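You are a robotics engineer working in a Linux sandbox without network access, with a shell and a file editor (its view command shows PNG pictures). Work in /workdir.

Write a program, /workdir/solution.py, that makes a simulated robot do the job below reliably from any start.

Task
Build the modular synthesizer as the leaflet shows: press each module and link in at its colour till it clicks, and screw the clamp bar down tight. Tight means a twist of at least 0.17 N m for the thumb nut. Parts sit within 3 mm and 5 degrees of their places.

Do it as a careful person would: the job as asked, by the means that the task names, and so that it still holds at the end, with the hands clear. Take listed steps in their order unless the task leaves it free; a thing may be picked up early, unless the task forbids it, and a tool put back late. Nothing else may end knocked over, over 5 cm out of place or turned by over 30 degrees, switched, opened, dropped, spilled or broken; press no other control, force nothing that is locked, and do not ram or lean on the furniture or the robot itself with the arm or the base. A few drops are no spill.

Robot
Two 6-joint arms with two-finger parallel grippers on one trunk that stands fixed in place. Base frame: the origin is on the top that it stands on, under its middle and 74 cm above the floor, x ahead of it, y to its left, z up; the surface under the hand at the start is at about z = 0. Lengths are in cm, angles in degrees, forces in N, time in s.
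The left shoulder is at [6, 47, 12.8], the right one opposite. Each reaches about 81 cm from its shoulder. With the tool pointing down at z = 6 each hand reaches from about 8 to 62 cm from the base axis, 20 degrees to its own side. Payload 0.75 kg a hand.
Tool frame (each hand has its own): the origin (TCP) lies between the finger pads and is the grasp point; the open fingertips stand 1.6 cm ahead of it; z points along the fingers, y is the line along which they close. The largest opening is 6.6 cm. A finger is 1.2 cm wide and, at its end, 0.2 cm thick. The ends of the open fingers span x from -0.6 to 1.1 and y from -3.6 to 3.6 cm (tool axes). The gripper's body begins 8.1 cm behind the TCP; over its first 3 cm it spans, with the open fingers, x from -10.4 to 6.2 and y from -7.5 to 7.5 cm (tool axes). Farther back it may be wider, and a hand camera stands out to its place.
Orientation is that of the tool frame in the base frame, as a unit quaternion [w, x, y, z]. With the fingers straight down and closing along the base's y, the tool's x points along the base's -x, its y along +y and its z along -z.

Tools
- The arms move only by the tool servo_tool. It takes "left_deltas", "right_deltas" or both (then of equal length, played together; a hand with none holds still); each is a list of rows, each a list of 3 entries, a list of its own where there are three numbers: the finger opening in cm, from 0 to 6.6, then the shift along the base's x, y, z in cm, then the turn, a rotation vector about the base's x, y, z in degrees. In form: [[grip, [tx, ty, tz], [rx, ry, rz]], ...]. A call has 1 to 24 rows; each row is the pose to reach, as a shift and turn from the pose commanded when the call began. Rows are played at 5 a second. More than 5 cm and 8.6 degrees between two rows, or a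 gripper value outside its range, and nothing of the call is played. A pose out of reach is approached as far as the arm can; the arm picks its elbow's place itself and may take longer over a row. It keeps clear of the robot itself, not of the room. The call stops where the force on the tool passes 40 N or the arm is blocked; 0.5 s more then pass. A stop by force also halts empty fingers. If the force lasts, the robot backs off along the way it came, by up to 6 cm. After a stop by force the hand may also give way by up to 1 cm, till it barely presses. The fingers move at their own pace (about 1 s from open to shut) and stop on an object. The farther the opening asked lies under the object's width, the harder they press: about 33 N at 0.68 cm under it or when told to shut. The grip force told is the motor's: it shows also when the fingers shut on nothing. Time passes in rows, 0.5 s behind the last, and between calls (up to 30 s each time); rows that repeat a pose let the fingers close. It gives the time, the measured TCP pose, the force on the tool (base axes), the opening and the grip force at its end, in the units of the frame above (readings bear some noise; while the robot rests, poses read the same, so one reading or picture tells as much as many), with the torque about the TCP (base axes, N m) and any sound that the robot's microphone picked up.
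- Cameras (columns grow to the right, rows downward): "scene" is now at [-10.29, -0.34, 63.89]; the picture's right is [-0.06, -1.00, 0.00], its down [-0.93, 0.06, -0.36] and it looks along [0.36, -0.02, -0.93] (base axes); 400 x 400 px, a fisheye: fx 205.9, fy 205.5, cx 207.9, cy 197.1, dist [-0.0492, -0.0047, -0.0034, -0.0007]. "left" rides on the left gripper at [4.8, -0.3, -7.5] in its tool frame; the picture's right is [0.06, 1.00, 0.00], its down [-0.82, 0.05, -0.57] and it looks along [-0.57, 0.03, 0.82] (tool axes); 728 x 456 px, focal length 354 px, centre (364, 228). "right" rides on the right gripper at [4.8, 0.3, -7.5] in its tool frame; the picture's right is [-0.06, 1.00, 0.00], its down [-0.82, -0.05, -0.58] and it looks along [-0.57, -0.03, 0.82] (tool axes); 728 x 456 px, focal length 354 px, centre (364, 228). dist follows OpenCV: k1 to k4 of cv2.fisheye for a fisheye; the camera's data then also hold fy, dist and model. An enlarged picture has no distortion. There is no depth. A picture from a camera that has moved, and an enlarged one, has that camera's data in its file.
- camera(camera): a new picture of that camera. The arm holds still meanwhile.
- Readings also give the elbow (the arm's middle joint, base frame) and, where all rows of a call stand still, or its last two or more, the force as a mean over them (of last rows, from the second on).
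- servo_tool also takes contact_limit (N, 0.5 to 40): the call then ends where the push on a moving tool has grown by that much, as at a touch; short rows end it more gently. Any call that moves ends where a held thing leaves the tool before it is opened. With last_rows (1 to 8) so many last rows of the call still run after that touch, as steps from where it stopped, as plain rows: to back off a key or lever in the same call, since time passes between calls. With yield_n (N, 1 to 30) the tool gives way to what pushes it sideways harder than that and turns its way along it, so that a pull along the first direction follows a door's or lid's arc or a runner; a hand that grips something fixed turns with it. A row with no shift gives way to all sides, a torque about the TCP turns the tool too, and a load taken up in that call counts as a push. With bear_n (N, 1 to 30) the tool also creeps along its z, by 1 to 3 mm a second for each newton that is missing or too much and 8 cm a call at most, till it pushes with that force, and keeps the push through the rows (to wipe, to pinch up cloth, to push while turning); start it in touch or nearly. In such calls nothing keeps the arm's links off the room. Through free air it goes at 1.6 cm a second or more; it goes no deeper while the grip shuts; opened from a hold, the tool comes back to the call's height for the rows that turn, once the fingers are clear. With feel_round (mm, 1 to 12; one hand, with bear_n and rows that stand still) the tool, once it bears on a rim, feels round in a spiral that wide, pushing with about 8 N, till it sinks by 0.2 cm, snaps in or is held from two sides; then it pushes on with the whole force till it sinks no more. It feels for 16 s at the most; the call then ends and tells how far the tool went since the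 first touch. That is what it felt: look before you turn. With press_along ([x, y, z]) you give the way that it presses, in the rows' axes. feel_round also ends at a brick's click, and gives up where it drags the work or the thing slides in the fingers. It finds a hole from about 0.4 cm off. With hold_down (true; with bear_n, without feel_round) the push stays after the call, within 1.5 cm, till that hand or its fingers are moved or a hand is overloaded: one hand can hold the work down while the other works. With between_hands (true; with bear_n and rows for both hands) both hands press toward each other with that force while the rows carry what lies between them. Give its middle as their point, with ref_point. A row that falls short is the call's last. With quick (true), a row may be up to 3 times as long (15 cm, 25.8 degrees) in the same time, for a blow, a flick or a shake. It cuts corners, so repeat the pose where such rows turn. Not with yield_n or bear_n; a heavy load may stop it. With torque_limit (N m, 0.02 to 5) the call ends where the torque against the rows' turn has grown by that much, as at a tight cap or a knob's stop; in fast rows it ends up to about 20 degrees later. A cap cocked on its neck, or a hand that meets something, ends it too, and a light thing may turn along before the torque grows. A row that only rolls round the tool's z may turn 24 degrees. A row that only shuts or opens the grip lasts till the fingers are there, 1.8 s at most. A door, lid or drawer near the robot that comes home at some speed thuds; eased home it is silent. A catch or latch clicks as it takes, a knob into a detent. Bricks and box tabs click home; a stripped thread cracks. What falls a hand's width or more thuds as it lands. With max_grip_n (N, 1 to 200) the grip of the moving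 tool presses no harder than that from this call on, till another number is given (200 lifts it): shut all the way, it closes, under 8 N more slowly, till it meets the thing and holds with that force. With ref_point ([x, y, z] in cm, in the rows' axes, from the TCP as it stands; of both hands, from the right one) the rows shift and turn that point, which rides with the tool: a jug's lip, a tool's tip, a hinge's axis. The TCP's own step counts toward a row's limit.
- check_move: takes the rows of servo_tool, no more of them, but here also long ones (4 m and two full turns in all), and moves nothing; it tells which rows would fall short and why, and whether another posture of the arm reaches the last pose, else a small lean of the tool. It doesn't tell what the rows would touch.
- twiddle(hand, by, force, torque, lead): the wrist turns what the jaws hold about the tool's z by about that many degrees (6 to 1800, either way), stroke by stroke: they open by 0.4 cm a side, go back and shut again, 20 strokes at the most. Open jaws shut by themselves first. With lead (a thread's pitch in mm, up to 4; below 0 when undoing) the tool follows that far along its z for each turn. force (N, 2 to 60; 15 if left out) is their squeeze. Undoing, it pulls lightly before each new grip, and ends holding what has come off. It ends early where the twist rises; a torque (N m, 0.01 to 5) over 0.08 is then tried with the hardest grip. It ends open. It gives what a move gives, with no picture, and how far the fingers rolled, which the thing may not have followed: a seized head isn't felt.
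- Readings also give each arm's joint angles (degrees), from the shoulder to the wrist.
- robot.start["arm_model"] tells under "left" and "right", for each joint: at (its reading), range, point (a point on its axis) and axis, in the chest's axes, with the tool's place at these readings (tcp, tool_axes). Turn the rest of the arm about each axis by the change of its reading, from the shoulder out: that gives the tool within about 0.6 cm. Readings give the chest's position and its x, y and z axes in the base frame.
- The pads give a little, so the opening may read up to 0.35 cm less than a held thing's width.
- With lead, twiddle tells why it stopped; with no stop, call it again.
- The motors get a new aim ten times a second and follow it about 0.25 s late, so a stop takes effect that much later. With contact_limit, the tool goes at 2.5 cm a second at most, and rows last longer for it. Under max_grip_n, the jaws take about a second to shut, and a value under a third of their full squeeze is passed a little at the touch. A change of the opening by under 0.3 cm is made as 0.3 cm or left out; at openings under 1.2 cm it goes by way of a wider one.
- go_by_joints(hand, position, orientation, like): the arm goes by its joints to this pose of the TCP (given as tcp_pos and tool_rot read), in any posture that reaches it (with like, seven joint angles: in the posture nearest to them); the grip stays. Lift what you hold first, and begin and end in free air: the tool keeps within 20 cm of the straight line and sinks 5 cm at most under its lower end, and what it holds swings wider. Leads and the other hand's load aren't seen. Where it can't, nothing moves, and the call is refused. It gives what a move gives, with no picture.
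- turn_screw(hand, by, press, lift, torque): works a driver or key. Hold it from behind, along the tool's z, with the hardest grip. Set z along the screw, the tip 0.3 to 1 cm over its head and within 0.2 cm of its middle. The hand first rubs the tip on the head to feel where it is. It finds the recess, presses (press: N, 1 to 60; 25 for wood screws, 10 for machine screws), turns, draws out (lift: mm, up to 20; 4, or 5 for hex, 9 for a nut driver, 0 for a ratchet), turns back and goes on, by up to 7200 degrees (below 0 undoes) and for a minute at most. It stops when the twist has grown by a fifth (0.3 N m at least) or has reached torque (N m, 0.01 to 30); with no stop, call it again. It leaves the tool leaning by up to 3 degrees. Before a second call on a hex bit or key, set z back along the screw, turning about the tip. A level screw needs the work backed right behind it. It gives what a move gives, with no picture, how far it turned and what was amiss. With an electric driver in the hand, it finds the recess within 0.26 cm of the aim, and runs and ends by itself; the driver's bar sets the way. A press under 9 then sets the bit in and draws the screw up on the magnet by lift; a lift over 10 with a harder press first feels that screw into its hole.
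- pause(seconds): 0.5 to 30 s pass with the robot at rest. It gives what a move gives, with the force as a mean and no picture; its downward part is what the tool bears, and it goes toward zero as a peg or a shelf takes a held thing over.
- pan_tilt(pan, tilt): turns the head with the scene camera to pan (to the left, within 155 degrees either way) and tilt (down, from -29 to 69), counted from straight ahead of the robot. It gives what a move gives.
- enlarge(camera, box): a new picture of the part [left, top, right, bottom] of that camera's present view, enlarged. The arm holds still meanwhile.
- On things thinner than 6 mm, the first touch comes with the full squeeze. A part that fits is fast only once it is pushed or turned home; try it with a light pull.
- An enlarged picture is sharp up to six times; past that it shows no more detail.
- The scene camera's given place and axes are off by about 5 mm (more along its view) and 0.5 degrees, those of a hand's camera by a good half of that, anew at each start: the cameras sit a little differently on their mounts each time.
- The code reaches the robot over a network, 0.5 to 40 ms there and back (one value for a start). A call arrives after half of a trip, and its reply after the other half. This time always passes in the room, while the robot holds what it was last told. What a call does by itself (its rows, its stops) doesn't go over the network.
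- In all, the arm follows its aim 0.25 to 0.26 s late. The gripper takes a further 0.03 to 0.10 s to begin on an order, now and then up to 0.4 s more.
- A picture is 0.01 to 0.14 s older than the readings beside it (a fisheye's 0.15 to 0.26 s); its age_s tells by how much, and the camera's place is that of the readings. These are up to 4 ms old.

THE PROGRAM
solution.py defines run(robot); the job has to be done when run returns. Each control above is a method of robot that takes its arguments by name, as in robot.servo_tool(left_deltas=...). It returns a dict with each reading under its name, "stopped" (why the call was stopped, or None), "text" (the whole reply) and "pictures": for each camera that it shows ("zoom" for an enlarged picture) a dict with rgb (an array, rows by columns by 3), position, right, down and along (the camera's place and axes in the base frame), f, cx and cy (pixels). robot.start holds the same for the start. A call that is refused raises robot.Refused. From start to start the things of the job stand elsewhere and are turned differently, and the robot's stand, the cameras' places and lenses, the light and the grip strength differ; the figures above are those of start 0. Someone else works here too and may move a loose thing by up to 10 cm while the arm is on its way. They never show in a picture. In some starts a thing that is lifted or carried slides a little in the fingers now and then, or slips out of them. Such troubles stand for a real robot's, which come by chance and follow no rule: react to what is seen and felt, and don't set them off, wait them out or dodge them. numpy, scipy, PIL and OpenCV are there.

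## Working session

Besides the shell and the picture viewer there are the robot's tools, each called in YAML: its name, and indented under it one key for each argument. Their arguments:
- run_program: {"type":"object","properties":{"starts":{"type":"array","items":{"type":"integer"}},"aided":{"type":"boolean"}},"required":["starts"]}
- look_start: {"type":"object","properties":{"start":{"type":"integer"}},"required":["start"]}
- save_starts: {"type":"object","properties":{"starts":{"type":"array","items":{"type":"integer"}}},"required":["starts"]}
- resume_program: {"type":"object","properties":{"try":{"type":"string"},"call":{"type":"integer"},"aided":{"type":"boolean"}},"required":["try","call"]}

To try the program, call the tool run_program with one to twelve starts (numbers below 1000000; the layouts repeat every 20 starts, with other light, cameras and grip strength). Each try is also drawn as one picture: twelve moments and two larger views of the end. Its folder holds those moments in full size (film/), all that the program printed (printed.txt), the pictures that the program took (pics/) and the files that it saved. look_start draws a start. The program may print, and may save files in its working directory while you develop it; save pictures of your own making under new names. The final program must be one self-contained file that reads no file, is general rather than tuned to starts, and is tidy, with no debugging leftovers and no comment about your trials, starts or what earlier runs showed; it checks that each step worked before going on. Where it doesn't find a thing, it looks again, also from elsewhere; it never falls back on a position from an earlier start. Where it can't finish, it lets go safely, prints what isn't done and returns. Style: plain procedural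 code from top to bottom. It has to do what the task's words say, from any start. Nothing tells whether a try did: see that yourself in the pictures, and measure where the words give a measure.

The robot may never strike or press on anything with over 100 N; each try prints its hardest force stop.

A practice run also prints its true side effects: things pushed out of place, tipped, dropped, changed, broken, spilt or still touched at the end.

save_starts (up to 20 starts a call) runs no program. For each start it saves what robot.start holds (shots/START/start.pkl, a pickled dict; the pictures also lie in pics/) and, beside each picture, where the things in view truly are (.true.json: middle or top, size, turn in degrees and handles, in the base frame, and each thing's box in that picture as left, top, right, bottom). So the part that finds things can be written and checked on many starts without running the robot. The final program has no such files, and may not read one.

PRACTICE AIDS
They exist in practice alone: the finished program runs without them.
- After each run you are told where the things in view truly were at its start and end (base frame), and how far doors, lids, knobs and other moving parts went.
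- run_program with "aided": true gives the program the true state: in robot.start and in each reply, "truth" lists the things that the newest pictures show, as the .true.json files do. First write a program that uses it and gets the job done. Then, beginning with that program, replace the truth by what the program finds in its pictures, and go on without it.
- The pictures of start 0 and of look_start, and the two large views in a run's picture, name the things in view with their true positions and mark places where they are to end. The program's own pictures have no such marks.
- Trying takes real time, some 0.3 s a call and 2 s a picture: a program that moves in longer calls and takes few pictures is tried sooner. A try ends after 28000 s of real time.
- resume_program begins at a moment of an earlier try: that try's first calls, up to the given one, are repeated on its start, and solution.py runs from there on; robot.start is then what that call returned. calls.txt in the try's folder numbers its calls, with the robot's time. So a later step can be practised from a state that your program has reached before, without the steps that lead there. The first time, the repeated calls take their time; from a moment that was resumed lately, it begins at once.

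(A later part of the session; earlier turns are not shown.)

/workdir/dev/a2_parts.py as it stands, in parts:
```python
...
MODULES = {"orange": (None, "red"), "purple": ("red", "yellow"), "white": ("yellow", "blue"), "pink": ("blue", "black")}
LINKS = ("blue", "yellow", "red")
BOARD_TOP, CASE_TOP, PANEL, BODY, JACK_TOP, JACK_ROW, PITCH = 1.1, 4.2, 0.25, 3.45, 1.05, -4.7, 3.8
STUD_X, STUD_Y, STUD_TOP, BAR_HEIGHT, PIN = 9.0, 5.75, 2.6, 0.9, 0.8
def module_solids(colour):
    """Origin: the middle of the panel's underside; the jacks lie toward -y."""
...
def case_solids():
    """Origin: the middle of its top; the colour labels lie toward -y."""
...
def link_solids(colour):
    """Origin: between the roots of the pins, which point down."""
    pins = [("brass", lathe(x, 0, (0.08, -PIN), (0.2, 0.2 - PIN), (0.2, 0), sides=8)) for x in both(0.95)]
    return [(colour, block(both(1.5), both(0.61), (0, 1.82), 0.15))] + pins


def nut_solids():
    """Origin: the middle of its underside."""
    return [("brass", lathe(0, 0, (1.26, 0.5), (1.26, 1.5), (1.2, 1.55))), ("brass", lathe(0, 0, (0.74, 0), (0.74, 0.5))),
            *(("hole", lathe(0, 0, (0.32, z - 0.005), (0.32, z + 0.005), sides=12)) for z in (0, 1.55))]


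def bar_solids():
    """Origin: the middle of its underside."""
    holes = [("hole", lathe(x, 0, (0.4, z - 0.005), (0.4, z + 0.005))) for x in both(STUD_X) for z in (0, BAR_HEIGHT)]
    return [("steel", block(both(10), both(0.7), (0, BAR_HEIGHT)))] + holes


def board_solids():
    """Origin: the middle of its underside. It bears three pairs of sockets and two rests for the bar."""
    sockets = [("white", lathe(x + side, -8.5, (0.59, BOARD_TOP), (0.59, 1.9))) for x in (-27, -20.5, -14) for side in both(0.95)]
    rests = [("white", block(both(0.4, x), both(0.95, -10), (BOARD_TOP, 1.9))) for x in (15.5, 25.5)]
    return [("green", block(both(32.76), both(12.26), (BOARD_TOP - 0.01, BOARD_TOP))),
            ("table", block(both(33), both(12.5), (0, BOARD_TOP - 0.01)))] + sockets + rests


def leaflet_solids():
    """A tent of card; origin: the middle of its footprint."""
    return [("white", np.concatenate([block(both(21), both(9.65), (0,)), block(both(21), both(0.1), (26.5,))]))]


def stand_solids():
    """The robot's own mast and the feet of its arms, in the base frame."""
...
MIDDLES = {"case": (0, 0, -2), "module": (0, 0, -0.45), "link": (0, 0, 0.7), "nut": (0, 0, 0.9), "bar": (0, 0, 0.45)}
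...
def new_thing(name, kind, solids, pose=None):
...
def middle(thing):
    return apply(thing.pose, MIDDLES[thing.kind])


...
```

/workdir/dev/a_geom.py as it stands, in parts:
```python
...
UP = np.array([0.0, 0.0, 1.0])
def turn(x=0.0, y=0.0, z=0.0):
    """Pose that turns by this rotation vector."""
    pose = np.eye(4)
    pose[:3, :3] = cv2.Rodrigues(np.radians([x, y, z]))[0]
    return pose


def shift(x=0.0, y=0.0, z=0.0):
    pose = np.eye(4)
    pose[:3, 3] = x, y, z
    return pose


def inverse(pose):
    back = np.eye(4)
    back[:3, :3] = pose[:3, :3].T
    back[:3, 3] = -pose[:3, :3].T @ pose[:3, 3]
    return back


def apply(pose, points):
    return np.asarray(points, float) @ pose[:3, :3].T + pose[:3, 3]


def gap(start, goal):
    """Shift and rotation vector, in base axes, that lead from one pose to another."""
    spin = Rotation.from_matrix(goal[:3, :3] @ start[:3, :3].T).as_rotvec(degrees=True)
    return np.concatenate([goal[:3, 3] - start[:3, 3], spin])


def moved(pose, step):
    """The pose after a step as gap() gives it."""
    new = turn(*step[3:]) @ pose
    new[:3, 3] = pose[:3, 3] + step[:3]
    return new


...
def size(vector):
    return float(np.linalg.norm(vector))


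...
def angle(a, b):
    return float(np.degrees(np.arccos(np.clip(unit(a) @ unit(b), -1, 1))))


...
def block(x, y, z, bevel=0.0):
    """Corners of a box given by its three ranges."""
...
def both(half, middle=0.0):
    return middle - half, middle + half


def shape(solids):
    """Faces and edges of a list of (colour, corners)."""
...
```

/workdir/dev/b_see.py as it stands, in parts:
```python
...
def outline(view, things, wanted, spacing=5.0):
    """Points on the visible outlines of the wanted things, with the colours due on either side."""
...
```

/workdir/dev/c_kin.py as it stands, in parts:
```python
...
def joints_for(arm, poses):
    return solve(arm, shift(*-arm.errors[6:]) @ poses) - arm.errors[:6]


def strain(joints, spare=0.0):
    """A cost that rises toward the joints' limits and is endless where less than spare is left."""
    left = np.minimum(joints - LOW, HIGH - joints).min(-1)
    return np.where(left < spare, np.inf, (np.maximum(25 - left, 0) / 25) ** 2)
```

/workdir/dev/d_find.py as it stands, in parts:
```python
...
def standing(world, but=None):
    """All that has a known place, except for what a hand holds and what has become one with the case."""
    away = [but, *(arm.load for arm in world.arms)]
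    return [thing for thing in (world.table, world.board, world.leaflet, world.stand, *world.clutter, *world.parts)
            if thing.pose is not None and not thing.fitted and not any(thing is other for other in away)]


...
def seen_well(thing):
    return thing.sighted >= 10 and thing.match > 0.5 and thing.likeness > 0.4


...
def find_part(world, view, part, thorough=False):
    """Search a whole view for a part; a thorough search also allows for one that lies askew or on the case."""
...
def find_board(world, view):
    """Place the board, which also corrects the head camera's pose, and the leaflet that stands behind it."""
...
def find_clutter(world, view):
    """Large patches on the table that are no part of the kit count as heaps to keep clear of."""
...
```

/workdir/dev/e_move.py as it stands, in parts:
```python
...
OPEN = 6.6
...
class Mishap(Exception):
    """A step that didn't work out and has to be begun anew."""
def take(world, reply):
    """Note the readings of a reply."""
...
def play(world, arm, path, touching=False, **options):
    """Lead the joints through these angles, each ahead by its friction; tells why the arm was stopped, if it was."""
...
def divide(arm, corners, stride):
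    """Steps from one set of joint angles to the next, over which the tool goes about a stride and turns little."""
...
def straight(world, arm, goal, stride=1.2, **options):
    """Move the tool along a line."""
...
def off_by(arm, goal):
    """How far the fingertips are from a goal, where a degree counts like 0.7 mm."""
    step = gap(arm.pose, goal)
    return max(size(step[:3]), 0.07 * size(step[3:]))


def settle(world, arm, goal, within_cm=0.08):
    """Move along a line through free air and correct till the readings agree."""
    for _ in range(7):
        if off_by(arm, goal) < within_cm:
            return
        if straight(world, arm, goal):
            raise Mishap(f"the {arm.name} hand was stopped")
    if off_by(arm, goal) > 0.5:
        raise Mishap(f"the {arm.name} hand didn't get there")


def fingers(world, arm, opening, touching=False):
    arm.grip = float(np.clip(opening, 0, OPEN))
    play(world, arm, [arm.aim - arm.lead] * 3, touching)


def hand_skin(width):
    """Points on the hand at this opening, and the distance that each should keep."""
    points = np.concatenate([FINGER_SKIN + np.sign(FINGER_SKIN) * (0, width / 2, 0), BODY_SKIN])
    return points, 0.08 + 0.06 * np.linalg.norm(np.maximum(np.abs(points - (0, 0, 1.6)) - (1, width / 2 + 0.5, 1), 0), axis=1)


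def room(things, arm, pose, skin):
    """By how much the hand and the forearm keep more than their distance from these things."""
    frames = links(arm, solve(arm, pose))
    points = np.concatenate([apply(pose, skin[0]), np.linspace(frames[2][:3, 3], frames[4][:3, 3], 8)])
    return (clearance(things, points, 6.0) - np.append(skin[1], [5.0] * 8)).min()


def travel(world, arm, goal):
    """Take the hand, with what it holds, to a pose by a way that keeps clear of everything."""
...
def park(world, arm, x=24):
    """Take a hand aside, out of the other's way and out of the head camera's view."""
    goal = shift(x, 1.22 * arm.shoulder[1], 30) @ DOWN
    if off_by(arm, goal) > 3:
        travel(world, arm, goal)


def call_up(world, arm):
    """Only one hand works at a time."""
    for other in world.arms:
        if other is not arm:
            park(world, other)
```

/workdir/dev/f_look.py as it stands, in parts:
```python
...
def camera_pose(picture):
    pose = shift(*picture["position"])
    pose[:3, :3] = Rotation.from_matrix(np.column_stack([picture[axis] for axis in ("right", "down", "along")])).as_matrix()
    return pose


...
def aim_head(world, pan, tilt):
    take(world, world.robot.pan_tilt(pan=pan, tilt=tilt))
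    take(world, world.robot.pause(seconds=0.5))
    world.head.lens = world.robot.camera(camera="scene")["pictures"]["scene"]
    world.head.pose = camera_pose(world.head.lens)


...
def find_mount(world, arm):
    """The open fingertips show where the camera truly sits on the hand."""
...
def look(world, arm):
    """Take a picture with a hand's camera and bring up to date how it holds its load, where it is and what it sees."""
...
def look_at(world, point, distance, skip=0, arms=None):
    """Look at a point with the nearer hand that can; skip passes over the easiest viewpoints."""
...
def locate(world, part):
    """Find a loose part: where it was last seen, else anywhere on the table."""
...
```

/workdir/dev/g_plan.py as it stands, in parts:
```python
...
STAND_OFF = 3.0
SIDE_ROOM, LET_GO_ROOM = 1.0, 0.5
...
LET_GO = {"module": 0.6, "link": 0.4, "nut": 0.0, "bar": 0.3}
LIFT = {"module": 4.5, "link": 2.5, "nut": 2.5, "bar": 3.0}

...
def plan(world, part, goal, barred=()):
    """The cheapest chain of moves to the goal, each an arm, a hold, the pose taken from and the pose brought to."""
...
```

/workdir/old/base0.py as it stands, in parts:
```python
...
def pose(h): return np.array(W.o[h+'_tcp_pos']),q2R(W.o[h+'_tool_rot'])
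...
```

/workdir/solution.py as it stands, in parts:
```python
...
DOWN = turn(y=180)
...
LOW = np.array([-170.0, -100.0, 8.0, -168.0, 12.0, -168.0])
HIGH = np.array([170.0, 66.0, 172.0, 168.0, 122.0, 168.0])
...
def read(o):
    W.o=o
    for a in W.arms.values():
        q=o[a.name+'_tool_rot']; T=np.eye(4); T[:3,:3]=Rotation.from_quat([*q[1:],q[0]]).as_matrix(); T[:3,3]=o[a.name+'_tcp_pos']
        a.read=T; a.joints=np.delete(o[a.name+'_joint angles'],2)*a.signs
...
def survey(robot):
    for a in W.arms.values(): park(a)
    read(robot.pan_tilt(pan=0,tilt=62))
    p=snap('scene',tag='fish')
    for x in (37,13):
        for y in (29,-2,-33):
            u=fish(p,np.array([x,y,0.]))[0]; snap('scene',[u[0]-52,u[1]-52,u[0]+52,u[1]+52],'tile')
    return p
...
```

View /workdir/start0/pics/000_scene.png

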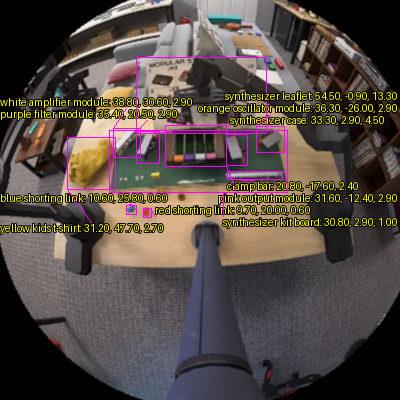

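```bash
cd /workdir; cat solution.py | head -120; ls runs view; cat tools/mont.py
```

```text
import itertools
from types import SimpleNamespace

import cv2
import numpy as np
from scipy.spatial import ConvexHull
from scipy.spatial.transform import Rotation

# ---------------------------------------------------------------- poses (4 x 4, cm and degrees)

UP = np.array([0.0, 0.0, 1.0])


def turn(x=0.0, y=0.0, z=0.0):
    """Pose that turns by this rotation vector."""
    pose = np.eye(4)
    pose[:3, :3] = cv2.Rodrigues(np.radians([x, y, z]))[0]
    return pose


def shift(x=0.0, y=0.0, z=0.0):
    pose = np.eye(4)
    pose[:3, 3] = x, y, z
    return pose


def inverse(pose):
    back = np.eye(4)
    back[:3, :3] = pose[:3, :3].T
    back[:3, 3] = -pose[:3, :3].T @ pose[:3, 3]
    return back


def apply(pose, points):
    return np.asarray(points, float) @ pose[:3, :3].T + pose[:3, 3]


def gap(start, goal):
    """Shift and rotation vector, in base axes, that lead from one pose to another."""
    spin = Rotation.from_matrix(goal[:3, :3] @ start[:3, :3].T).as_rotvec(degrees=True)
    return np.concatenate([goal[:3, 3] - start[:3, 3], spin])


def moved(pose, step):
    """The pose after a step as gap() gives it."""
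    new = turn(*step[3:]) @ pose
    new[:3, 3] = pose[:3, 3] + step[:3]
    return new


def size(vector):
    return float(np.linalg.norm(vector))


def unit(vectors):
    return vectors / np.maximum(np.linalg.norm(vectors, axis=-1, keepdims=True), 1e-9)


def heading(vector):
    return float(np.degrees(np.arctan2(vector[1], vector[0])))


def angle(a, b):
    return float(np.degrees(np.arccos(np.clip(unit(a) @ unit(b), -1, 1))))


# ---------------------------------------------------------------- shapes made of convex solids

def block(x, y, z, bevel=0.0):
    """Corners of a box given by its three ranges."""
    corners = np.array(list(itertools.product(x, y, z)), float)
    if not bevel:
        return corners
    inward = np.sign(corners.mean(0) - corners) * bevel
    return np.concatenate([corners + inward * keep for keep in 1 - np.eye(3)])


def lathe(x, y, *rings, sides=20):
    """Corners of an upright round solid given by (radius, height) rings."""
    around = np.arange(sides) * 2 * np.pi / sides
    return np.concatenate([np.stack([x + r * np.cos(around), y + r * np.sin(around), np.full(sides, z)], 1)
                           for r, z in rings])


def both(half, middle=0.0):
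    return middle - half, middle + half


def shape(solids):
    """Faces and edges of a list of (colour, corners)."""
    faces, ends, normals, owner, first = [], [], [], [], 0
    for index, (_, corners) in enumerate(solids):
        hull = ConvexHull(corners)
        faces.append(np.unique(hull.equations.round(6), axis=0))
        for a, k in itertools.product(range(len(hull.simplices)), range(3)):
            b = hull.neighbors[a, k]
            if a < b and hull.equations[a, :3] @ hull.equations[b, :3] < 0.99999:
                ends.append(first + np.delete(hull.simplices[a], k))
                normals.append(hull.equations[[a, b], :3])
                owner.append(index)
        first += len(corners)
    corners = np.concatenate([c for _, c in solids])
    middles = np.array([c.mean(0) for _, c in solids])
    radii = np.array([np.linalg.norm(c - c.mean(0), axis=1).max() for _, c in solids])
    return SimpleNamespace(colours=[colour for colour, _ in solids], faces=faces, corners=corners, middles=middles,
                           radii=radii, ends=np.array(ends), normals=np.array(normals), owner=np.array(owner))


def cast(things, origin, rays):
    """For each unit ray: the distance to the nearest solid, its thing's index and its own."""
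    depth = np.full(len(rays), np.inf)
    hit_thing, hit_solid = np.full(len(rays), -1), np.full(len(rays), -1)
    for index, thing in enumerate(things):
        start, ways = apply(inverse(thing.pose), origin), rays @ thing.pose[:3, :3]
        to_middle = thing.shape.middles - start
        near = (to_middle ** 2).sum(1) - (ways @ to_middle.T) ** 2 < thing.shape.radii ** 2
        for solid in np.flatnonzero(near.any(0)):
            chosen, faces = np.flatnonzero(near[:, solid]), thing.shape.faces[solid]
            slope = ways[chosen] @ faces[:, :3].T
            reach = -(faces[:, :3] @ start + faces[:, 3]) / np.where(np.abs(slope) < 1e-9, 1e-9, slope)
runs:
002_start1
003_start1
004_start1
005_start1
006_start1
007_start0
007_start11
007_start12
007_start14
007_start16
007_start19
007_start2
007_start6
008_start2
008_start9

view:
a.png
b.png
c.png
import sys
from PIL import Image
def mont(paths,out,cols=3,scale=1.0):
    ims=[Image.open(p).convert('RGB') if isinstance(p,str) else Image.fromarray(p) for p in paths]
    ims=[i.resize((int(i.width*scale),int(i.height*scale)),Image.LANCZOS) for i in ims]
    w=max(i.width for i in ims);h=max(i.height for i in ims)
    rows=(len(ims)+cols-1)//cols
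    M=Image.new('RGB',(w*cols,h*rows))
    for k,i in enumerate(ims): M.paste(i,((k%cols)*w,(k//cols)*h))
    M.save(out)
if __name__=='__main__':
    mont(sys.argv[4:],sys.argv[1],int(sys.argv[2]),float(sys.argv[3]))
```

```bash
cd /workdir; python3 - <<'E'
import pickle,glob
for s in (0,3,7,12,19):
    d=pickle.load(open(f'shots/{s}/start.pkl','rb'))
    am=d['arm_model']
    if s==0: print(d.keys()); print(am['left'])
    print(s,d['chest position'],[ (am[h]['joints'][1]['point'] if isinstance(am[h],dict) and 'joints' in am[h] else None) for h in('left','right')])
E
sed -n '/^def run/,$p' solution.py | head -80; cat runs/008_start2/calls.txt | head -5; ls runs/008_start2
```

```text
dict_keys(['stopped', 'text', 'time_s', 'left_tcp_pos', 'left_tool_rot', 'left_contact_force', 'left_ft_torque', 'left_width', 'left_grip_force', 'left_joint angles', 'left_elbow', 'right_tcp_pos', 'right_tool_rot', 'right_contact_force', 'right_ft_torque', 'right_width', 'right_grip_force', 'right_joint angles', 'right_elbow', 'chest position', 'chest axes', 'head pan, tilt', 'pictures', 'arm_model'])
{'at': [27.84, -16.96, 0.0, 96.73, -0.01, 101.35, 27.75], 'range': [[-175.0, 175.0], [-104.0, 70.0], [0.0, 0.0], [2.0, 178.0], [-175.0, 175.0], [-105.0, 126.0], [-175.0, 175.0]], 'point': [[6.0, 47.0, -4.8], [6.0, 47.0, 0.0], [6.0, 47.0, 0.0], [3.3, 48.43, 30.44], [20.7, 39.23, 33.99], [29.41, 34.64, 35.76], [29.22, 34.74, 25.29]], 'axis': [[0.0, 0.0, -1.0], [0.467, 0.8842, 0.0], [0.0, 0.0, 0.0], [0.467, 0.8842, 0.0], [-0.8702, 0.4596, -0.1775], [0.467, 0.8843, 0.0002], [0.0173, -0.0093, 0.9998]], 'slides': [False, False, False, False, False, False, False], 'tcp': [29.07, 34.82, 15.79], 'tool_axes': [[-0.9999, 0.0007, 0.0165], [0.0009, 1.0, 0.0093], [-0.0165, 0.0093, -0.9998]]}
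0 [-0.0, 0.01, 12.8] [None, None]
3 [-0.01, -0.0, 12.78] [None, None]
7 [0.0, 0.0, 12.8] [None, None]
12 [-0.01, 0.01, 12.79] [None, None]
19 [-0.0, -0.01, 12.8] [None, None]
def run(robot):
    init(robot); p=survey(robot)
    th={(t['name'],tuple(t['centre'])):t for l in W.log for t in l['truth']}
    case=[t for t in th.values() if t['name']=='synthesizer case'][0]['centre']
    for t in th.values():
        if any(w in t['name'] for w in('module','link','nut','case','bar')) and 'stock' not in t['name']:
            u=fish(p,np.array(t['centre'],float))[0]; r=36 if t['size'][0]>15 else 25
            snap('scene',[u[0]-r,u[1]-r,u[0]+r,u[1]+r],t['name'])
    rng=np.random.default_rng(int(abs(robot.start['left_tcp_pos'][0])*100))
    for a in W.arms.values():
        k=np.sign(a.shoulder[1]); n=0
        while n<9:
            yaw=rng.uniform(-110,110); 
            T=shift(rng.uniform(18,34),case[1]+k*rng.uniform(-4,24),rng.uniform(15,21))@turn(z=yaw)@turn(y=rng.uniform(-35,20))@DOWN
            q=solve(a,T)
            if q is None or (q<LOW).any() or (q>HIGH).any() or q[2]<22: continue
            q0=solve(a,a.aim)
            pts=np.concatenate([apply(forward(a,q0+(q-q0)*s),block((-10.4,6.2),(-7.5,7.5),(-14,-8)).tolist()+[[0,0,2]]) for s in np.linspace(0,1,12)])
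            if (pts[:,0]>43+0.36*pts[:,2]).any() or pts[:,2].min()<11.5: continue
            eye=apply(T,[4.8,0,-7.5]); d=T[:3,:3]@[-.42,0,.9]; hit=eye+d*(3-eye[2])/d[2]
            if size(hit[:2]-np.array(case[:2]))>(12 if n%3 else 22): continue
            jmove(a,q); snap(a.name,tag='cal'); n+=1
        jmove(a,solve(a,shift(24,k*25,26)@DOWN)); park(a)
    pickle.dump(W.log,open('log.pkl','wb'))
def run(robot):
    init(robot); a=W.arms['right']; park(W.arms['left'])
    q=solve(a,shift(28,-8,20)@DOWN); jmove(a,q); note('settle')
    for i in range(5): read(robot.pause(seconds=.5)); note('settle')
    print(W.o['text'])
    for j in range(6):
        for d in [.4]*6+[-.4]*12+[.4]*6:
            q=q+d*np.eye(6)[j]; play(a,[forward(a,q)]*2); note(f'j{j}')
    for amp in (3,-3):
        for j in range(6):
            q=q+amp*np.eye(6)[j]; play(a,[forward(a,q)]); note(f'big{j}')
            for i in range(3): read(robot.pause(seconds=.5)); note(f'big{j}')
    a.grip=0
    jmove(a,solve(a,shift(24,-45,14)@DOWN)); jmove(a,solve(a,shift(42,-50,14)@DOWN)); jmove(a,solve(a,shift(42,-50,4)@DOWN))
    for z in (3,2,1.5,1,.5,0,-.5,-1,-1.5,-2,-1,0,1,2,4):
        play(a,[shift(42,-50,z)@DOWN]*3); note('press')
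    print(W.o['text'])
    jmove(a,solve(a,shift(42,-50,14)@DOWN))
    pickle.dump(W.log,open('log.pkl','wb'))
1 2.6 s servo_tool
2 6.3 s servo_tool
3 7.3 s pause
4 8.3 s pause
5 9.4 s pause
calls.txt
film
film.png
log.pkl
pics
printed.txt
solution.py
```

```bash
cd /workdir; cat > dev/h_handle.py <<'E'

# ---------------------------------------------------------------- picking up and putting down


def sight(world, arm, thing):
    """Look, and make sure that the hand's load is still in it and that a thing is where it was."""
    view = look(world, arm)
    if arm.load and not (holding(arm) and seen_well(arm.load)):
        raise Mishap("it has slipped in the fingers")
    if thing and not (view.good and thing.match > 0.35):
        raise Mishap(f"the {thing.name} isn't where it was")


def holding(arm):
    return arm.hold.width - 0.45 < arm.width < arm.hold.width + 0.3


def home_in(world, arm, thing, goal):
    """Bring the tool to goal(), a pose that depends on what the camera sees, till a look confirms it."""
    for _ in range(4):
        sight(world, arm, thing)
        if off_by(arm, goal()) < 0.15:
            return
        settle(world, arm, goal())


def pick(world, part, move):
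    arm, part.pose = move.arm, move.start
    arm.hold = move.hold
    call_up(world, arm)
    fingers(world, arm, arm.hold.width + SIDE_ROOM)
    before = arm.hold.pose @ shift(z=-STAND_OFF)
    travel(world, arm, part.pose @ before)
    home_in(world, arm, part, lambda: part.pose @ before)
    straight(world, arm, part.pose @ arm.hold.pose @ shift(z=-0.5))
    settle(world, arm, part.pose @ arm.hold.pose, 0.1, 3)
    fingers(world, arm, 0)
    if not holding(arm):
        raise Mishap("the fingers missed it")
    arm.load, arm.carried = part, centred(inverse(arm.pose) @ part.pose, arm.hold)
    straight(world, arm, shift(z=LIFT[part.kind]) @ arm.pose)
    sight(world, arm, None)


def centred(carried, hold):
    """Closing fingers turn a part square to their pads and push it to the middle."""
    due = inverse(hold.pose)
    step = gap(due, carried) * (1, 0, 1, 0, 1, 0)
    return moved(due, step)


def let_go(world, arm):
    """Open the fingers just enough and draw them away."""
    fingers(world, arm, arm.width + LET_GO_ROOM + 0.15, touching=True)
    arm.load = None
    straight(world, arm, arm.pose @ shift(z=-STAND_OFF))


def put(world, part, arm, base, place, sink):
    """Set a part down at a place given in the frame of a base thing, and let go of it."""
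    def tool(height):
        return shift(z=height) @ base.pose @ place @ inverse(arm.carried)

    watched = base if base is world.case else None
    travel(world, arm, tool(LIFT[part.kind] + 1))
    home_in(world, arm, watched, lambda: tool(LIFT[part.kind]))
    settle(world, arm, tool(HOVER[part.kind]))
    home_in(world, arm, watched, lambda: tool(HOVER[part.kind]))
    straight(world, arm, tool(-sink), 0.4, touching=True, contact_limit=10)
    high = (arm.pose - tool(0))[2, 3]
    print("put", part.name, "high", round(high, 2), arm.force)
    let_go(world, arm)
    part.pose = base.pose @ place


def carry(world, part, seat):
    """Bring a part to just above its seat, by way of other places where it has to be taken anew."""
    place, barred = shift(z=LET_GO[part.kind]) @ seat, []
    for _ in range(6):
        locate(world, part)
        moves = plan(world, part, world.case.pose @ place, barred)
        if not moves:
            raise Mishap("no hand can take it as it lies")
        move = moves[0]
        pick(world, part, move)
        if len(moves) == 1:
            return put(world, part, move.arm, world.case, inverse(world.case.pose) @ move.end, 0.0)
        put(world, part, move.arm, world.table, move.end, 0.0)
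    raise Mishap("it keeps lying awkwardly")


def upright_over(world, point, yaws, skin, arms):
    """The easiest arm and tool pose with the fingertips pointing down on a point of the case."""
    options = []
    for arm, yaw in itertools.product(arms, yaws):
        place = shift(*point) @ turn(z=yaw) @ DOWN @ shift(-0.3, 0, -1.6)
        tool = world.case.pose @ place
        tight = room(standing(world), arm, shift(z=0.5) @ tool, skin)
        cost = max(strain(joints_for(arm, shift(z=z) @ tool), 2) for z in (0, 3)) + size(arm.pose[:3, 3] - tool[:3, 3]) / 100
        options.append((cost + (tight < 0.1) * (5 - tight), arm, place))
    cost, arm, place = min(options, key=lambda entry: entry[0])
    if not np.isfinite(cost):
        raise Mishap("neither hand can stand over it")
    return arm, place


def press(world, part):
    """Push a part home with the shut fingertips."""
    top = apply(part.seat, (0, 0, part.shape.high[2]))
    arm, place = upright_over(world, top + (0, 0, LET_GO[part.kind]), range(0, 360, 90), hand_skin(0), world.arms)
    call_up(world, arm)
    fingers(world, arm, 0)
    travel(world, arm, shift(z=2.5) @ world.case.pose @ place)
    home_in(world, arm, world.case, lambda: shift(z=2.0) @ world.case.pose @ place)
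    print("before press", gap(world.case.pose @ part.seat, part.pose).round(2), part.match)
    clicks = world.clicks
    for depth in np.arange(-0.4, 2.6, 0.2):
        stop = straight(world, arm, shift(z=-depth) @ world.case.pose @ place, touching=True)
        print("press", round(depth, 1), gap(world.case.pose @ place, arm.pose)[:3].round(2), arm.force, world.clicks - clicks, stop)
        if stop or arm.force[2] > 30:
            break
    straight(world, arm, shift(z=2.0) @ world.case.pose @ place)
    sight(world, arm, world.case)
    print("after press", gap(world.case.pose @ part.seat, part.pose).round(2), part.match)
E
cat > dev/i_job.py <<'E'

# ---------------------------------------------------------------- the job


def connect(robot):
    """The robot, the things that stand fixed and the parts, whose places aren't known yet."""
    world = SimpleNamespace(robot=robot, arms=[], clutter=[], clicks=0, head=SimpleNamespace(tint=np.ones(3)))
    for name in ("left", "right"):
        shoulder = np.add(robot.start["chest position"], robot.start["arm_model"][name]["point"][1])
        world.arms.append(SimpleNamespace(name=name, shoulder=shoulder, errors=np.zeros(9), doubt=np.diag(ERRORS_AT_START ** 2),
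                                          lead=np.zeros(6), grip=OPEN, load=None, tint=np.ones(3)))
    take(world, robot.start)
    for arm in world.arms:
        arm.aim = arm.looked_at = arm.joints
        arm.mount = inverse(arm.pose) @ camera_pose(robot.start["pictures"][arm.name])
    world.table = new_thing("table", "table", [("table", block((-15, 62), both(72), (-20, 0)))], np.eye(4))
    world.stand = new_thing("stand", "stand", stand_solids(), np.eye(4))
    world.board = new_thing("board", "board", board_solids())
    world.leaflet = new_thing("leaflet", "leaflet", leaflet_solids())
    world.case = new_thing("case", "case", case_solids())
    world.parts = [world.case]
    seats = ([(f"{colour} module", "module", module_solids(colour), shift((bay - 1.5) * PITCH))
              for bay, colour in enumerate(MODULES)]
             + [("clamp bar", "bar", bar_solids(), shift(0, STUD_Y, PANEL))]
             + [(f"{side} thumb nut", "nut", nut_solids(), shift(x, STUD_Y, PANEL + BAR_HEIGHT))
                for side, x in zip(("left", "right"), both(STUD_X))]
             + [(f"{colour} link", "link", link_solids(colour), shift((1 - place) * PITCH, JACK_ROW, JACK_TOP))
                for place, colour in enumerate(LINKS)])
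    for name, kind, solids, seat in seats:
        world.parts.append(new_thing(name, kind, solids))
        world.parts[-1].seat = seat
    return world


def get_bearings(world):
    """Find everything from the head, then let each hand learn where it truly is."""
    for arm in world.arms:
        play(world, arm, divide(arm, [arm.joints, np.clip(arm.joints + (0, -14, 10, 0, 0, 0), LOW, HIGH)], 3.0))
    aim_head(world, 0, 62)
    view = survey(world)
    if not find_board(world, view):
        raise Mishap("the board can't be found")
    for kinds in (("case",), ("bar",), ("module",), ("link", "nut")):
        if "link" in kinds:
            find_clutter(world, view)
        for part in sorted(world.parts, key=lambda part: "white" in part.name):
            if part.kind in kinds and not find_part(world, view, part):
                find_part(world, view, part, True)
    for arm in world.arms:
        for x in (14, 10, 18):
            call_up(world, arm)
            travel(world, arm, shift(x, 0.47 * arm.shoulder[1], 18) @ DOWN)
            if find_mount(world, arm):
                break
        for distance, skip in ((30, 0), (22, 3)):
            look_at(world, middle(world.case) + 2 * UP, distance, skip, [arm])


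def run(robot):
    world = connect(robot)
    get_bearings(world)
    for part in world.parts[1:5]:
        carry(world, part, part.seat)
        press(world, part)
    for arm in world.arms:
        park(world, arm)
E
python3 - <<'E'
import re
p='/workdir/dev/e_move.py'; s=open(p).read()
s=s.replace('''def settle(world, arm, goal, within_cm=0.08):
    """Move along a line through free air and correct till the readings agree."""
    for _ in range(7):''','''def settle(world, arm, goal, within_cm=0.08, tries=6):
    """Move along a line through free air and correct till the readings agree."""
    for _ in range(tries):''')
open(p,'w').write(s)
p='/workdir/dev/g_plan.py'; s=open(p).read()
s=s.replace('''LIFT = {''','''HOVER = {"module": 3.3, "link": 0.9, "nut": 1.0, "bar": 2.5}
LIFT = {''')
open(p,'w').write(s)
E
cat > dev/z_debug.py <<'E'


# ================================================================ DEV ONLY
import time, traceback, pickle, builtins, functools
np.set_printoptions(precision=2, suppress=True, linewidth=200)
DBG = SimpleNamespace(calls=0, log=None, truth={}, world=None, t=0, depth=0, looks=0, shown=[])


def print(*a):
    DBG.log.write(f"[{DBG.calls} {DBG.t:.0f}s] " + "  " * DBG.depth + " ".join(str(x) for x in a) + "\n"); DBG.log.flush()
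    if str(a[0]).startswith(("Not", "All", "!")):
        builtins.print(*a)


class Spy:
    def __init__(self, robot):
        self.r, self.start, self.Refused = robot, robot.start, robot.Refused

    def __getattr__(self, name):
        def call(**k):
            o = getattr(self.r, name)(**k)
            DBG.calls += 1; DBG.t = o.get("time_s", DBG.t)
            for t in o.get("truth") or []:
                DBG.truth.setdefault(t["name"], {})
            if o.get("truth"):
                for n in {t["name"] for t in o["truth"]}:
                    DBG.truth[n] = [t for t in o["truth"] if t["name"] == n]
            odd = [l for l in o.get("text", "").split("\n") if not l.startswith(("left_", "right_", "time_s", "chest", "head pan", "truth"))]
            if name not in ("camera", "enlarge") and (o.get("stopped") or name == "twiddle" or any(w in o.get("text", "") for w in ("click", "thud", "crack", "sound", "felt", "sank"))):
                print("   reply", name, o.get("stopped"), odd)
            return o
        return call


def truth_note(thing):
    key = {"case": "synthesizer case"}.get(thing.name, "nut" if thing.kind == "nut" else thing.name.split()[0] + (" shorting" if thing.kind == "link" else " "))
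    found = [t for n, ts in DBG.truth.items() if key in n for t in ts]
    if not found or thing.kind not in MIDDLES:
        return ""
    t = min(found, key=lambda t: size(middle(thing) - t["centre"]))
    return f"err {middle(thing) - t['centre']} tilt {angle(thing.pose[:3, 2], UP):.0f}/{t['tilt']}"


def overlay(view, things, name):
    im = view.rgb.clip(0, 255).astype(np.uint8)
    for u in outline(view, things, [t for t in things if t.kind in MIDDLES or t.kind == "board"], 4).pixels:
        x, y = np.round(u).astype(int); im[y, x] = (0, 255, 255); im[min(y + 1, len(im) - 1), x] = (0, 255, 255)
    cv2.putText(im, name, (4, 16), cv2.FONT_HERSHEY_SIMPLEX, 0.55, (255, 255, 0), 2)
    cv2.imwrite(name + ".jpg", im[..., ::-1], [cv2.IMWRITE_JPEG_QUALITY, 90])


def traced(name, after=None):
    f = globals()[name]
    def g(*a, **k):
        if not after:
            print(name, *[getattr(x, "name", "") for x in a]); DBG.depth += 1
        try:
            r = f(*a, **k)
        except Mishap as e:
            if not after: print("MISHAP", e)
            raise
        finally:
            if not after: DBG.depth -= 1
        if after: after(r, *a, **k)
        return r
    globals()[name] = g


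def after_look(view, world, arm, *a, **k):
    riders, view.riders = view.riders, view.riders[:1]
    things = standing(world) + [arm.load] * bool(arm.load)
    overlay(view, things, f"L{DBG.calls:04d}")
    view.riders = riders
    print("look", arm.name, view.good, "err", arm.errors, "|", "; ".join(f"{t.name} {t.sighted}/{t.match:.2f}" + (" " + truth_note(t) if DBG.truth else "") for t in things if t.kind in MIDDLES and t.sighted >= 12),
          *(("| carried", gap(inverse(arm.hold.pose), arm.carried), f"w {arm.width} like {arm.load.likeness:.2f}") if arm.load else ()))


def after_plan(m, world, part, *a, **k):
    print("plan", m and " > ".join(f"{x.arm.name[0]} w{x.hold.width} l{x.hold.lean} ({angle(-(x.start @ x.hold.pose)[:3, 2], UP):.0f}/{angle(-(x.end @ x.hold.pose)[:3, 2], UP):.0f}) from {x.start[:3, 3]} t{angle(x.start[:3, 2], UP):.0f} to {x.end[:3, 3]}" for x in m))


for name in "get_bearings survey carry locate inspect pick put press let_go screw fit_part recover check_all find_case park".split():
    if name in globals(): traced(name)
traced("look", after_look); traced("plan", after_plan)
traced("find_mount", lambda r, w, a: print("mount", a.name, r, a.mount[:3, 3]))
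traced("connect", lambda w, r: setattr(DBG, "world", w))
traced("find_part", lambda r, w, v, p, *a: print("find", p.name, r, r and (middle(p), round(angle(p.pose[:3, 2], UP)), truth_note(p))))
traced("hunt", lambda r, w, v, p, *a: v.body is w.head or print("hunt", p.name, round(r), middle(p), "tilt", round(angle(p.pose[:3, 2], UP)), f"{p.sighted}/{p.match:.2f}/{p.likeness:.2f}"))
traced("settle", lambda r, w, a, g, *x, **k: off_by(a, g) > 0.12 and print("settle left", gap(a.pose, g), a.force))
real_run = run


def run(robot):
    DBG.log = open("log.txt", "w"); t0 = time.process_time()
    try:
        real_run(Spy(robot))
    except Exception:
        print("!", traceback.format_exc()[-900:])
    print("! calls", DBG.calls, "cpu", round(time.process_time() - t0))
E
cat > build.sh <<'E'
#!/bin/bash
cd /workdir
cat dev/[a-y]_*.py > /dev/null
F="dev/a_geom.py dev/a2_parts.py $(ls dev/[b-y]_*.py)"
if [ "$1" = final ]; then cat $F > solution.py; else cat $F $1 dev/z_debug.py > solution.py; fi
python3 -m py_compile solution.py && wc -l solution.py
E
chmod +x build.sh; ./build.sh
```

```text
1497 solution.py
```

run_program:
  starts: [2]
  aided: true

```text
start 2: the program ran to its end; ended at 76 s after 46 calls; force stops 0; side effects: none; picture: runs/009_start2/film.png
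truly, at the start (base frame, cm): synthesizer case middle [33.3, 2.9, 4.5], turned -90.0 degrees; clamp bar middle [20.8, -17.6, 2.4], turned -90.0 degrees; orange oscillator module middle [32.8, -30.5, 2.8], turned -64.0 degrees; purple filter module middle [34.3, 19.9, 4.1], turned -92.0 degrees; white amplifier module middle [34.3, 28.4, 4.1], turned -88.0 degrees; pink output module middle [34.3, -14.1, 4.1], turned -93.0 degrees; thumb nut middle [13.4, 9.1, 0.8], turned -69.0 degrees; thumb nut middle [15.1, 2.1, 0.8], turned -45.0 degrees; red shorting link middle [7.6, 21.3, 0.6], turned -63.0 degrees; yellow shorting link middle [12.9, 15.5, 0.6], turned -111.0 degrees; blue shorting link middle [19.1, 26.8, 1.7], turned -161.0 degrees; yellow kids t-shirt middle [31.2, 47.7, 2.7], its own corners (two of the hem, then the upper outer ends) [[24.3, 49.2, 0.1], [37.8, 58.7, 0.7], [38.8, 45.0, 0.2], [31.0, 46.4, 0.1]], the middle of its top edge [37.4, 44.9, 0.6], 20% lying open; synthesizer kit board middle [30.8, 2.9, 1.0], turned -90.0 degrees; stickers stock case middle [73.5, -25.0, 4.0], turned 0.0 degrees; synthesizer leaflet middle [53.9, 2.9, 13.3], turned -90.0 degrees
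truly, at the end (base frame, cm): synthesizer case middle [33.3, 2.9, 4.5], turned -90.0 degrees; clamp bar middle [20.8, -17.6, 2.4], turned -90.0 degrees; orange oscillator module middle [32.8, -30.5, 2.8], turned -64.0 degrees; purple filter module middle [34.3, 19.9, 4.1], turned -92.0 degrees; white amplifier module middle [34.3, 28.4, 4.1], turned -88.0 degrees; pink output module middle [34.3, -14.1, 4.1], turned -93.0 degrees; red shorting link middle [7.6, 21.3, 0.6], turned -63.0 degrees; yellow shorting link middle [12.9, 15.5, 0.6], turned -111.0 degrees; blue shorting link middle [19.1, 26.8, 1.7], turned -161.0 degrees; yellow kids t-shirt middle [31.2, 47.7, 2.7], its own corners (two of the hem, then the upper outer ends) [[24.3, 49.2, 0.1], [37.8, 58.7, 0.7], [38.8, 45.0, 0.2], [31.0, 46.4, 0.1]], the middle of its top edge [37.4, 44.9, 0.6], 20% lying open; synthesizer kit board middle [30.8, 2.9, 1.0], turned -90.0 degrees; synthesizer leaflet middle [53.9, 2.9, 13.3], turned -90.0 degrees
! recent call last):
  File "solution.py", line 1494, in run
    real_run(Spy(robot))
    ~~~~~~~~^^^^^^^^^^^^
  File "solution.py", line 1395, in run
    carry(world, part, part.seat)
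    ~~~~~^^^^^^^^^^^^^^^^^^^^^^^^
  File "solution.py", line 1456, in g
    r = f(*a, **k)
  File "solution.py", line 1293, in carry
    pick(world, part, move)
    ~~~~^^^^^^^^^^^^^^^^^^^
  File "solution.py", line 1456, in g
    r = f(*a, **k)
  File "solution.py", line 1242, in pick
    home_in(world, arm, part, lambda: part.pose @ before)
    ~~~~~~~^^^^^^^^^^^^^^^^^^^^^^^^^^^^^^^^^^^^^^^^^^^^^^
  File "solution.py", line 1232, in home_in
    settle(world, arm, goal())
    ~~~~~~^^^^^^^^^^^^^^^^^^^^
  File "solution.py", line 1456, in g
    r = f(*a, **k)
  File "solution.py", line 835, in settle
    raise Mishap(f"the {arm.name} hand didn't get there")
<run_path>.Mishap: the right hand didn't get there

! calls 46 cpu 19
```

```bash
cd /workdir/runs/009_start2; cat log.txt | cut -c1-420; ls; python3 /workdir/tools/mont.py /workdir/view/a.png 2 1 L*.jpg
```

```text
[0 0s] get_bearings 
[5 5s]   survey 
[5 5s]     park  left 
[6 7s]     park  right 
[13 9s]   find case True (array([33.45,  2.95,  3.3 ]), 0, 'err [ 0.15  0.05 -1.2 ] tilt 0/0')
[13 9s]   find clamp bar True (array([ 20.68, -17.53,   2.61]), 1, 'err [-0.12  0.07  0.21] tilt 1/0')
[13 9s]   find orange module True (array([ 32.91, -30.56,   2.8 ]), 89, 'err [ 0.11 -0.06 -0.  ] tilt 89/88')
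[13 9s]   find purple module True (array([34.56, 20.05,  4.07]), 1, 'err [ 0.26  0.15 -0.03] tilt 1/0')
[13 9s]   find pink module True (array([ 34.35, -14.13,   4.13]), 0, 'err [ 0.05 -0.03  0.03] tilt 0/0')
[13 9s]   find white module True (array([34.57, 28.57,  4.06]), 0, 'err [ 0.27  0.17 -0.04] tilt 0/0')
[13 9s]   find left thumb nut True (array([15.09,  2.18,  1.  ]), 3, 'err [-0.01  0.08  0.2 ] tilt 3/0')
[13 9s]   find right thumb nut True (array([13.44,  9.2 ,  0.97]), 2, 'err [0.04 0.1  0.17] tilt 2/0')
[13 9s]   find blue link True (array([19.25, 27.14,  1.7 ]), 91, 'err [0.15 0.34 0.  ] tilt 91/90')
[13 9s]   find yellow link True (array([12.79, 15.73,  0.65]), 88, 'err [-0.11  0.23  0.05] tilt 88/90')
[13 9s]   find red link True (array([ 7.47, 21.34,  0.67]), 93, 'err [-0.13  0.04  0.07] tilt 93/90')
[13 9s]   park  right
[15 28s]   mount left False [ 4.8  -0.29 -7.56]
[15 28s]   park  right
[17 29s]   mount left False [ 4.8  -0.29 -7.56]
[17 29s]   park  right
[19 30s]   mount left False [ 4.8  -0.29 -7.56]
[19 30s]   park  right
[21 33s]   look left True err [ 1.11  0.05  0.13 -2.64  1.2   2.28  0.8   0.38  0.07] | case 383/0.84 err [ 0.11 -0.02 -1.2 ] tilt 0/0; purple module 120/0.61 err [ 0.27  0.16 -0.06] tilt 1/0; white module 42/0.50 err [ 0.28  0.24 -0.04] tilt 1/0; pink module 19/0.79 err [-0.05 -0.02  0.01] tilt 0/0; clamp bar 63/0.89 err [-0.07  0.1   0.22] tilt 1/0
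[21 33s]   park  right
[23 36s]   look left True err [ 0.88 -0.04  0.11 -2.82  1.18  1.93  0.89  0.26  0.05] | case 388/0.77 err [ 0.15 -0.09 -1.2 ] tilt 0/0; purple module 25/0.68 err [ 0.29  0.19 -0.06] tilt 3/0; pink module 41/0.76 err [ 0.16 -0.28  0.04] tilt 1/0
[23 36s]   park  left
[27 49s]   mount right False [ 4.82  0.18 -7.52]
[27 49s]   park  left
[29 50s]   mount right False [ 4.82  0.18 -7.52]
[29 50s]   park  left
[31 52s]   mount right False [ 4.82  0.18 -7.52]
[31 52s]   park  left
[33 55s]   look right True err [-0.39 -0.14 -0.17  0.25  0.4  -0.04  0.33  0.41  0.15] | case 376/0.76 err [ 0.17 -0.09 -1.19] tilt 0/0; purple module 26/0.81 err [ 0.29  0.09 -0.08] tilt 3/0; pink module 111/0.59 err [ 0.1  -0.2   0.04] tilt 1/0; blue link 24/0.83 err [0.02 0.37 0.  ] tilt 91/90
[33 55s]   park  left
[35 58s]   look right True err [-0.41 -0.03  0.06  0.12  0.47  0.01  0.05  0.32  0.16] | case 271/0.83 err [ 0.2  -0.12 -1.18] tilt 0/0; purple module 154/0.50 err [ 0.28 -0.05 -0.01] tilt 3/0; white module 114/0.68 err [ 0.31  0.02 -0.01] tilt 2/0; left thumb nut 27/1.00 err [-0.04 -0.09  0.25] tilt 4/0; blue link 21/0.62 err [0.08 0.44 0.02] tilt 91/90
[35 58s] carry  orange module 
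[35 58s]   locate  orange module
[35 58s]     inspect  orange module
[35 58s]       park  left
[37 62s]       look right True err [-0.37 -0.2   0.1  -0.89  0.41 -0.06 -0.08  0.58  0.13] | case 117/0.83 err [ 0.11  0.24 -1.18] tilt 0/0; orange module 225/0.72 err [ 0.11 -0.08  0.17] tilt 88/88; purple module 60/0.60 err [0.18 0.23 0.1 ] tilt 2/0; white module 44/0.64 err [0.16 0.25 0.09] tilt 2/0; pink module 160/0.59 err [0.09 0.03 0.11] tilt 2/0; clamp bar 34/0.74 err [0.09 0.09 0.19] tilt 2/0; right thumb nu
[37 62s]   plan r w3.0 l48 (40/48) from [ 32.47 -30.66   2.98] t88 to [33.41  8.84  5.92]
[37 62s]   pick  orange module 
[37 62s]     park  left
[40 70s]     look right True err [-0.31 -0.23  0.46 -0.96  0.39 -0.09 -0.01  0.45  0.21] | orange module 337/0.66 err [ 0.21 -0.02  0.18] tilt 88/88; pink module 30/0.00 err [0.09 0.03 0.11] tilt 2/0
[46 76s]     MISHAP the right hand didn't get there
[46 76s]   MISHAP the right hand didn't get there
[46 76s] ! recent call last):
  File "solution.py", line 1494, in run
    real_run(Spy(robot))
    ~~~~~~~~^^^^^^^^^^^^
  File "solution.py", line 1395, in run
    carry(world, part, part.seat)
    ~~~~~^^^^^^^^^^^^^^^^^^^^^^^^
  File "solution.py", line 1456, in g
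    r = f(*a, **k)
  File "solution.py", line 1293, in carry
    pick(world, part, move)
    ~~~~^^^^^^^^^^^^^^^^^^^
  File "solution.py", line 1456, in g
    r = f(*a, **k)
  File "solution.py", line 1242, in pick
    home_in(world, arm, part, lambda: part.pose @ before)
    ~~~~~~~^^^^^^^^^^^^^^^^^^^^^^^^^^^^^^^^^^^^^^^^^^^^^^
  File "solution.py", line 1232, in home_in
    settle(world, arm, goal())
    ~~~~~~^^^^^^^^^^^^^^^^^^^^
  File "solution.py", line 1456, in g
    r = f(*a, **k)
  File "solution.py", line 835, in settle
    raise Mishap(f"the {arm.name} hand didn't get there")
<run_path>.Mishap: the right hand didn't get there

[46 76s] ! calls 46 cpu 19
L0021.jpg
L0023.jpg
L0033.jpg
L0035.jpg
L0037.jpg
L0040.jpg
calls.txt
film
film.png
log.txt
pics
printed.txt
solution.py
```

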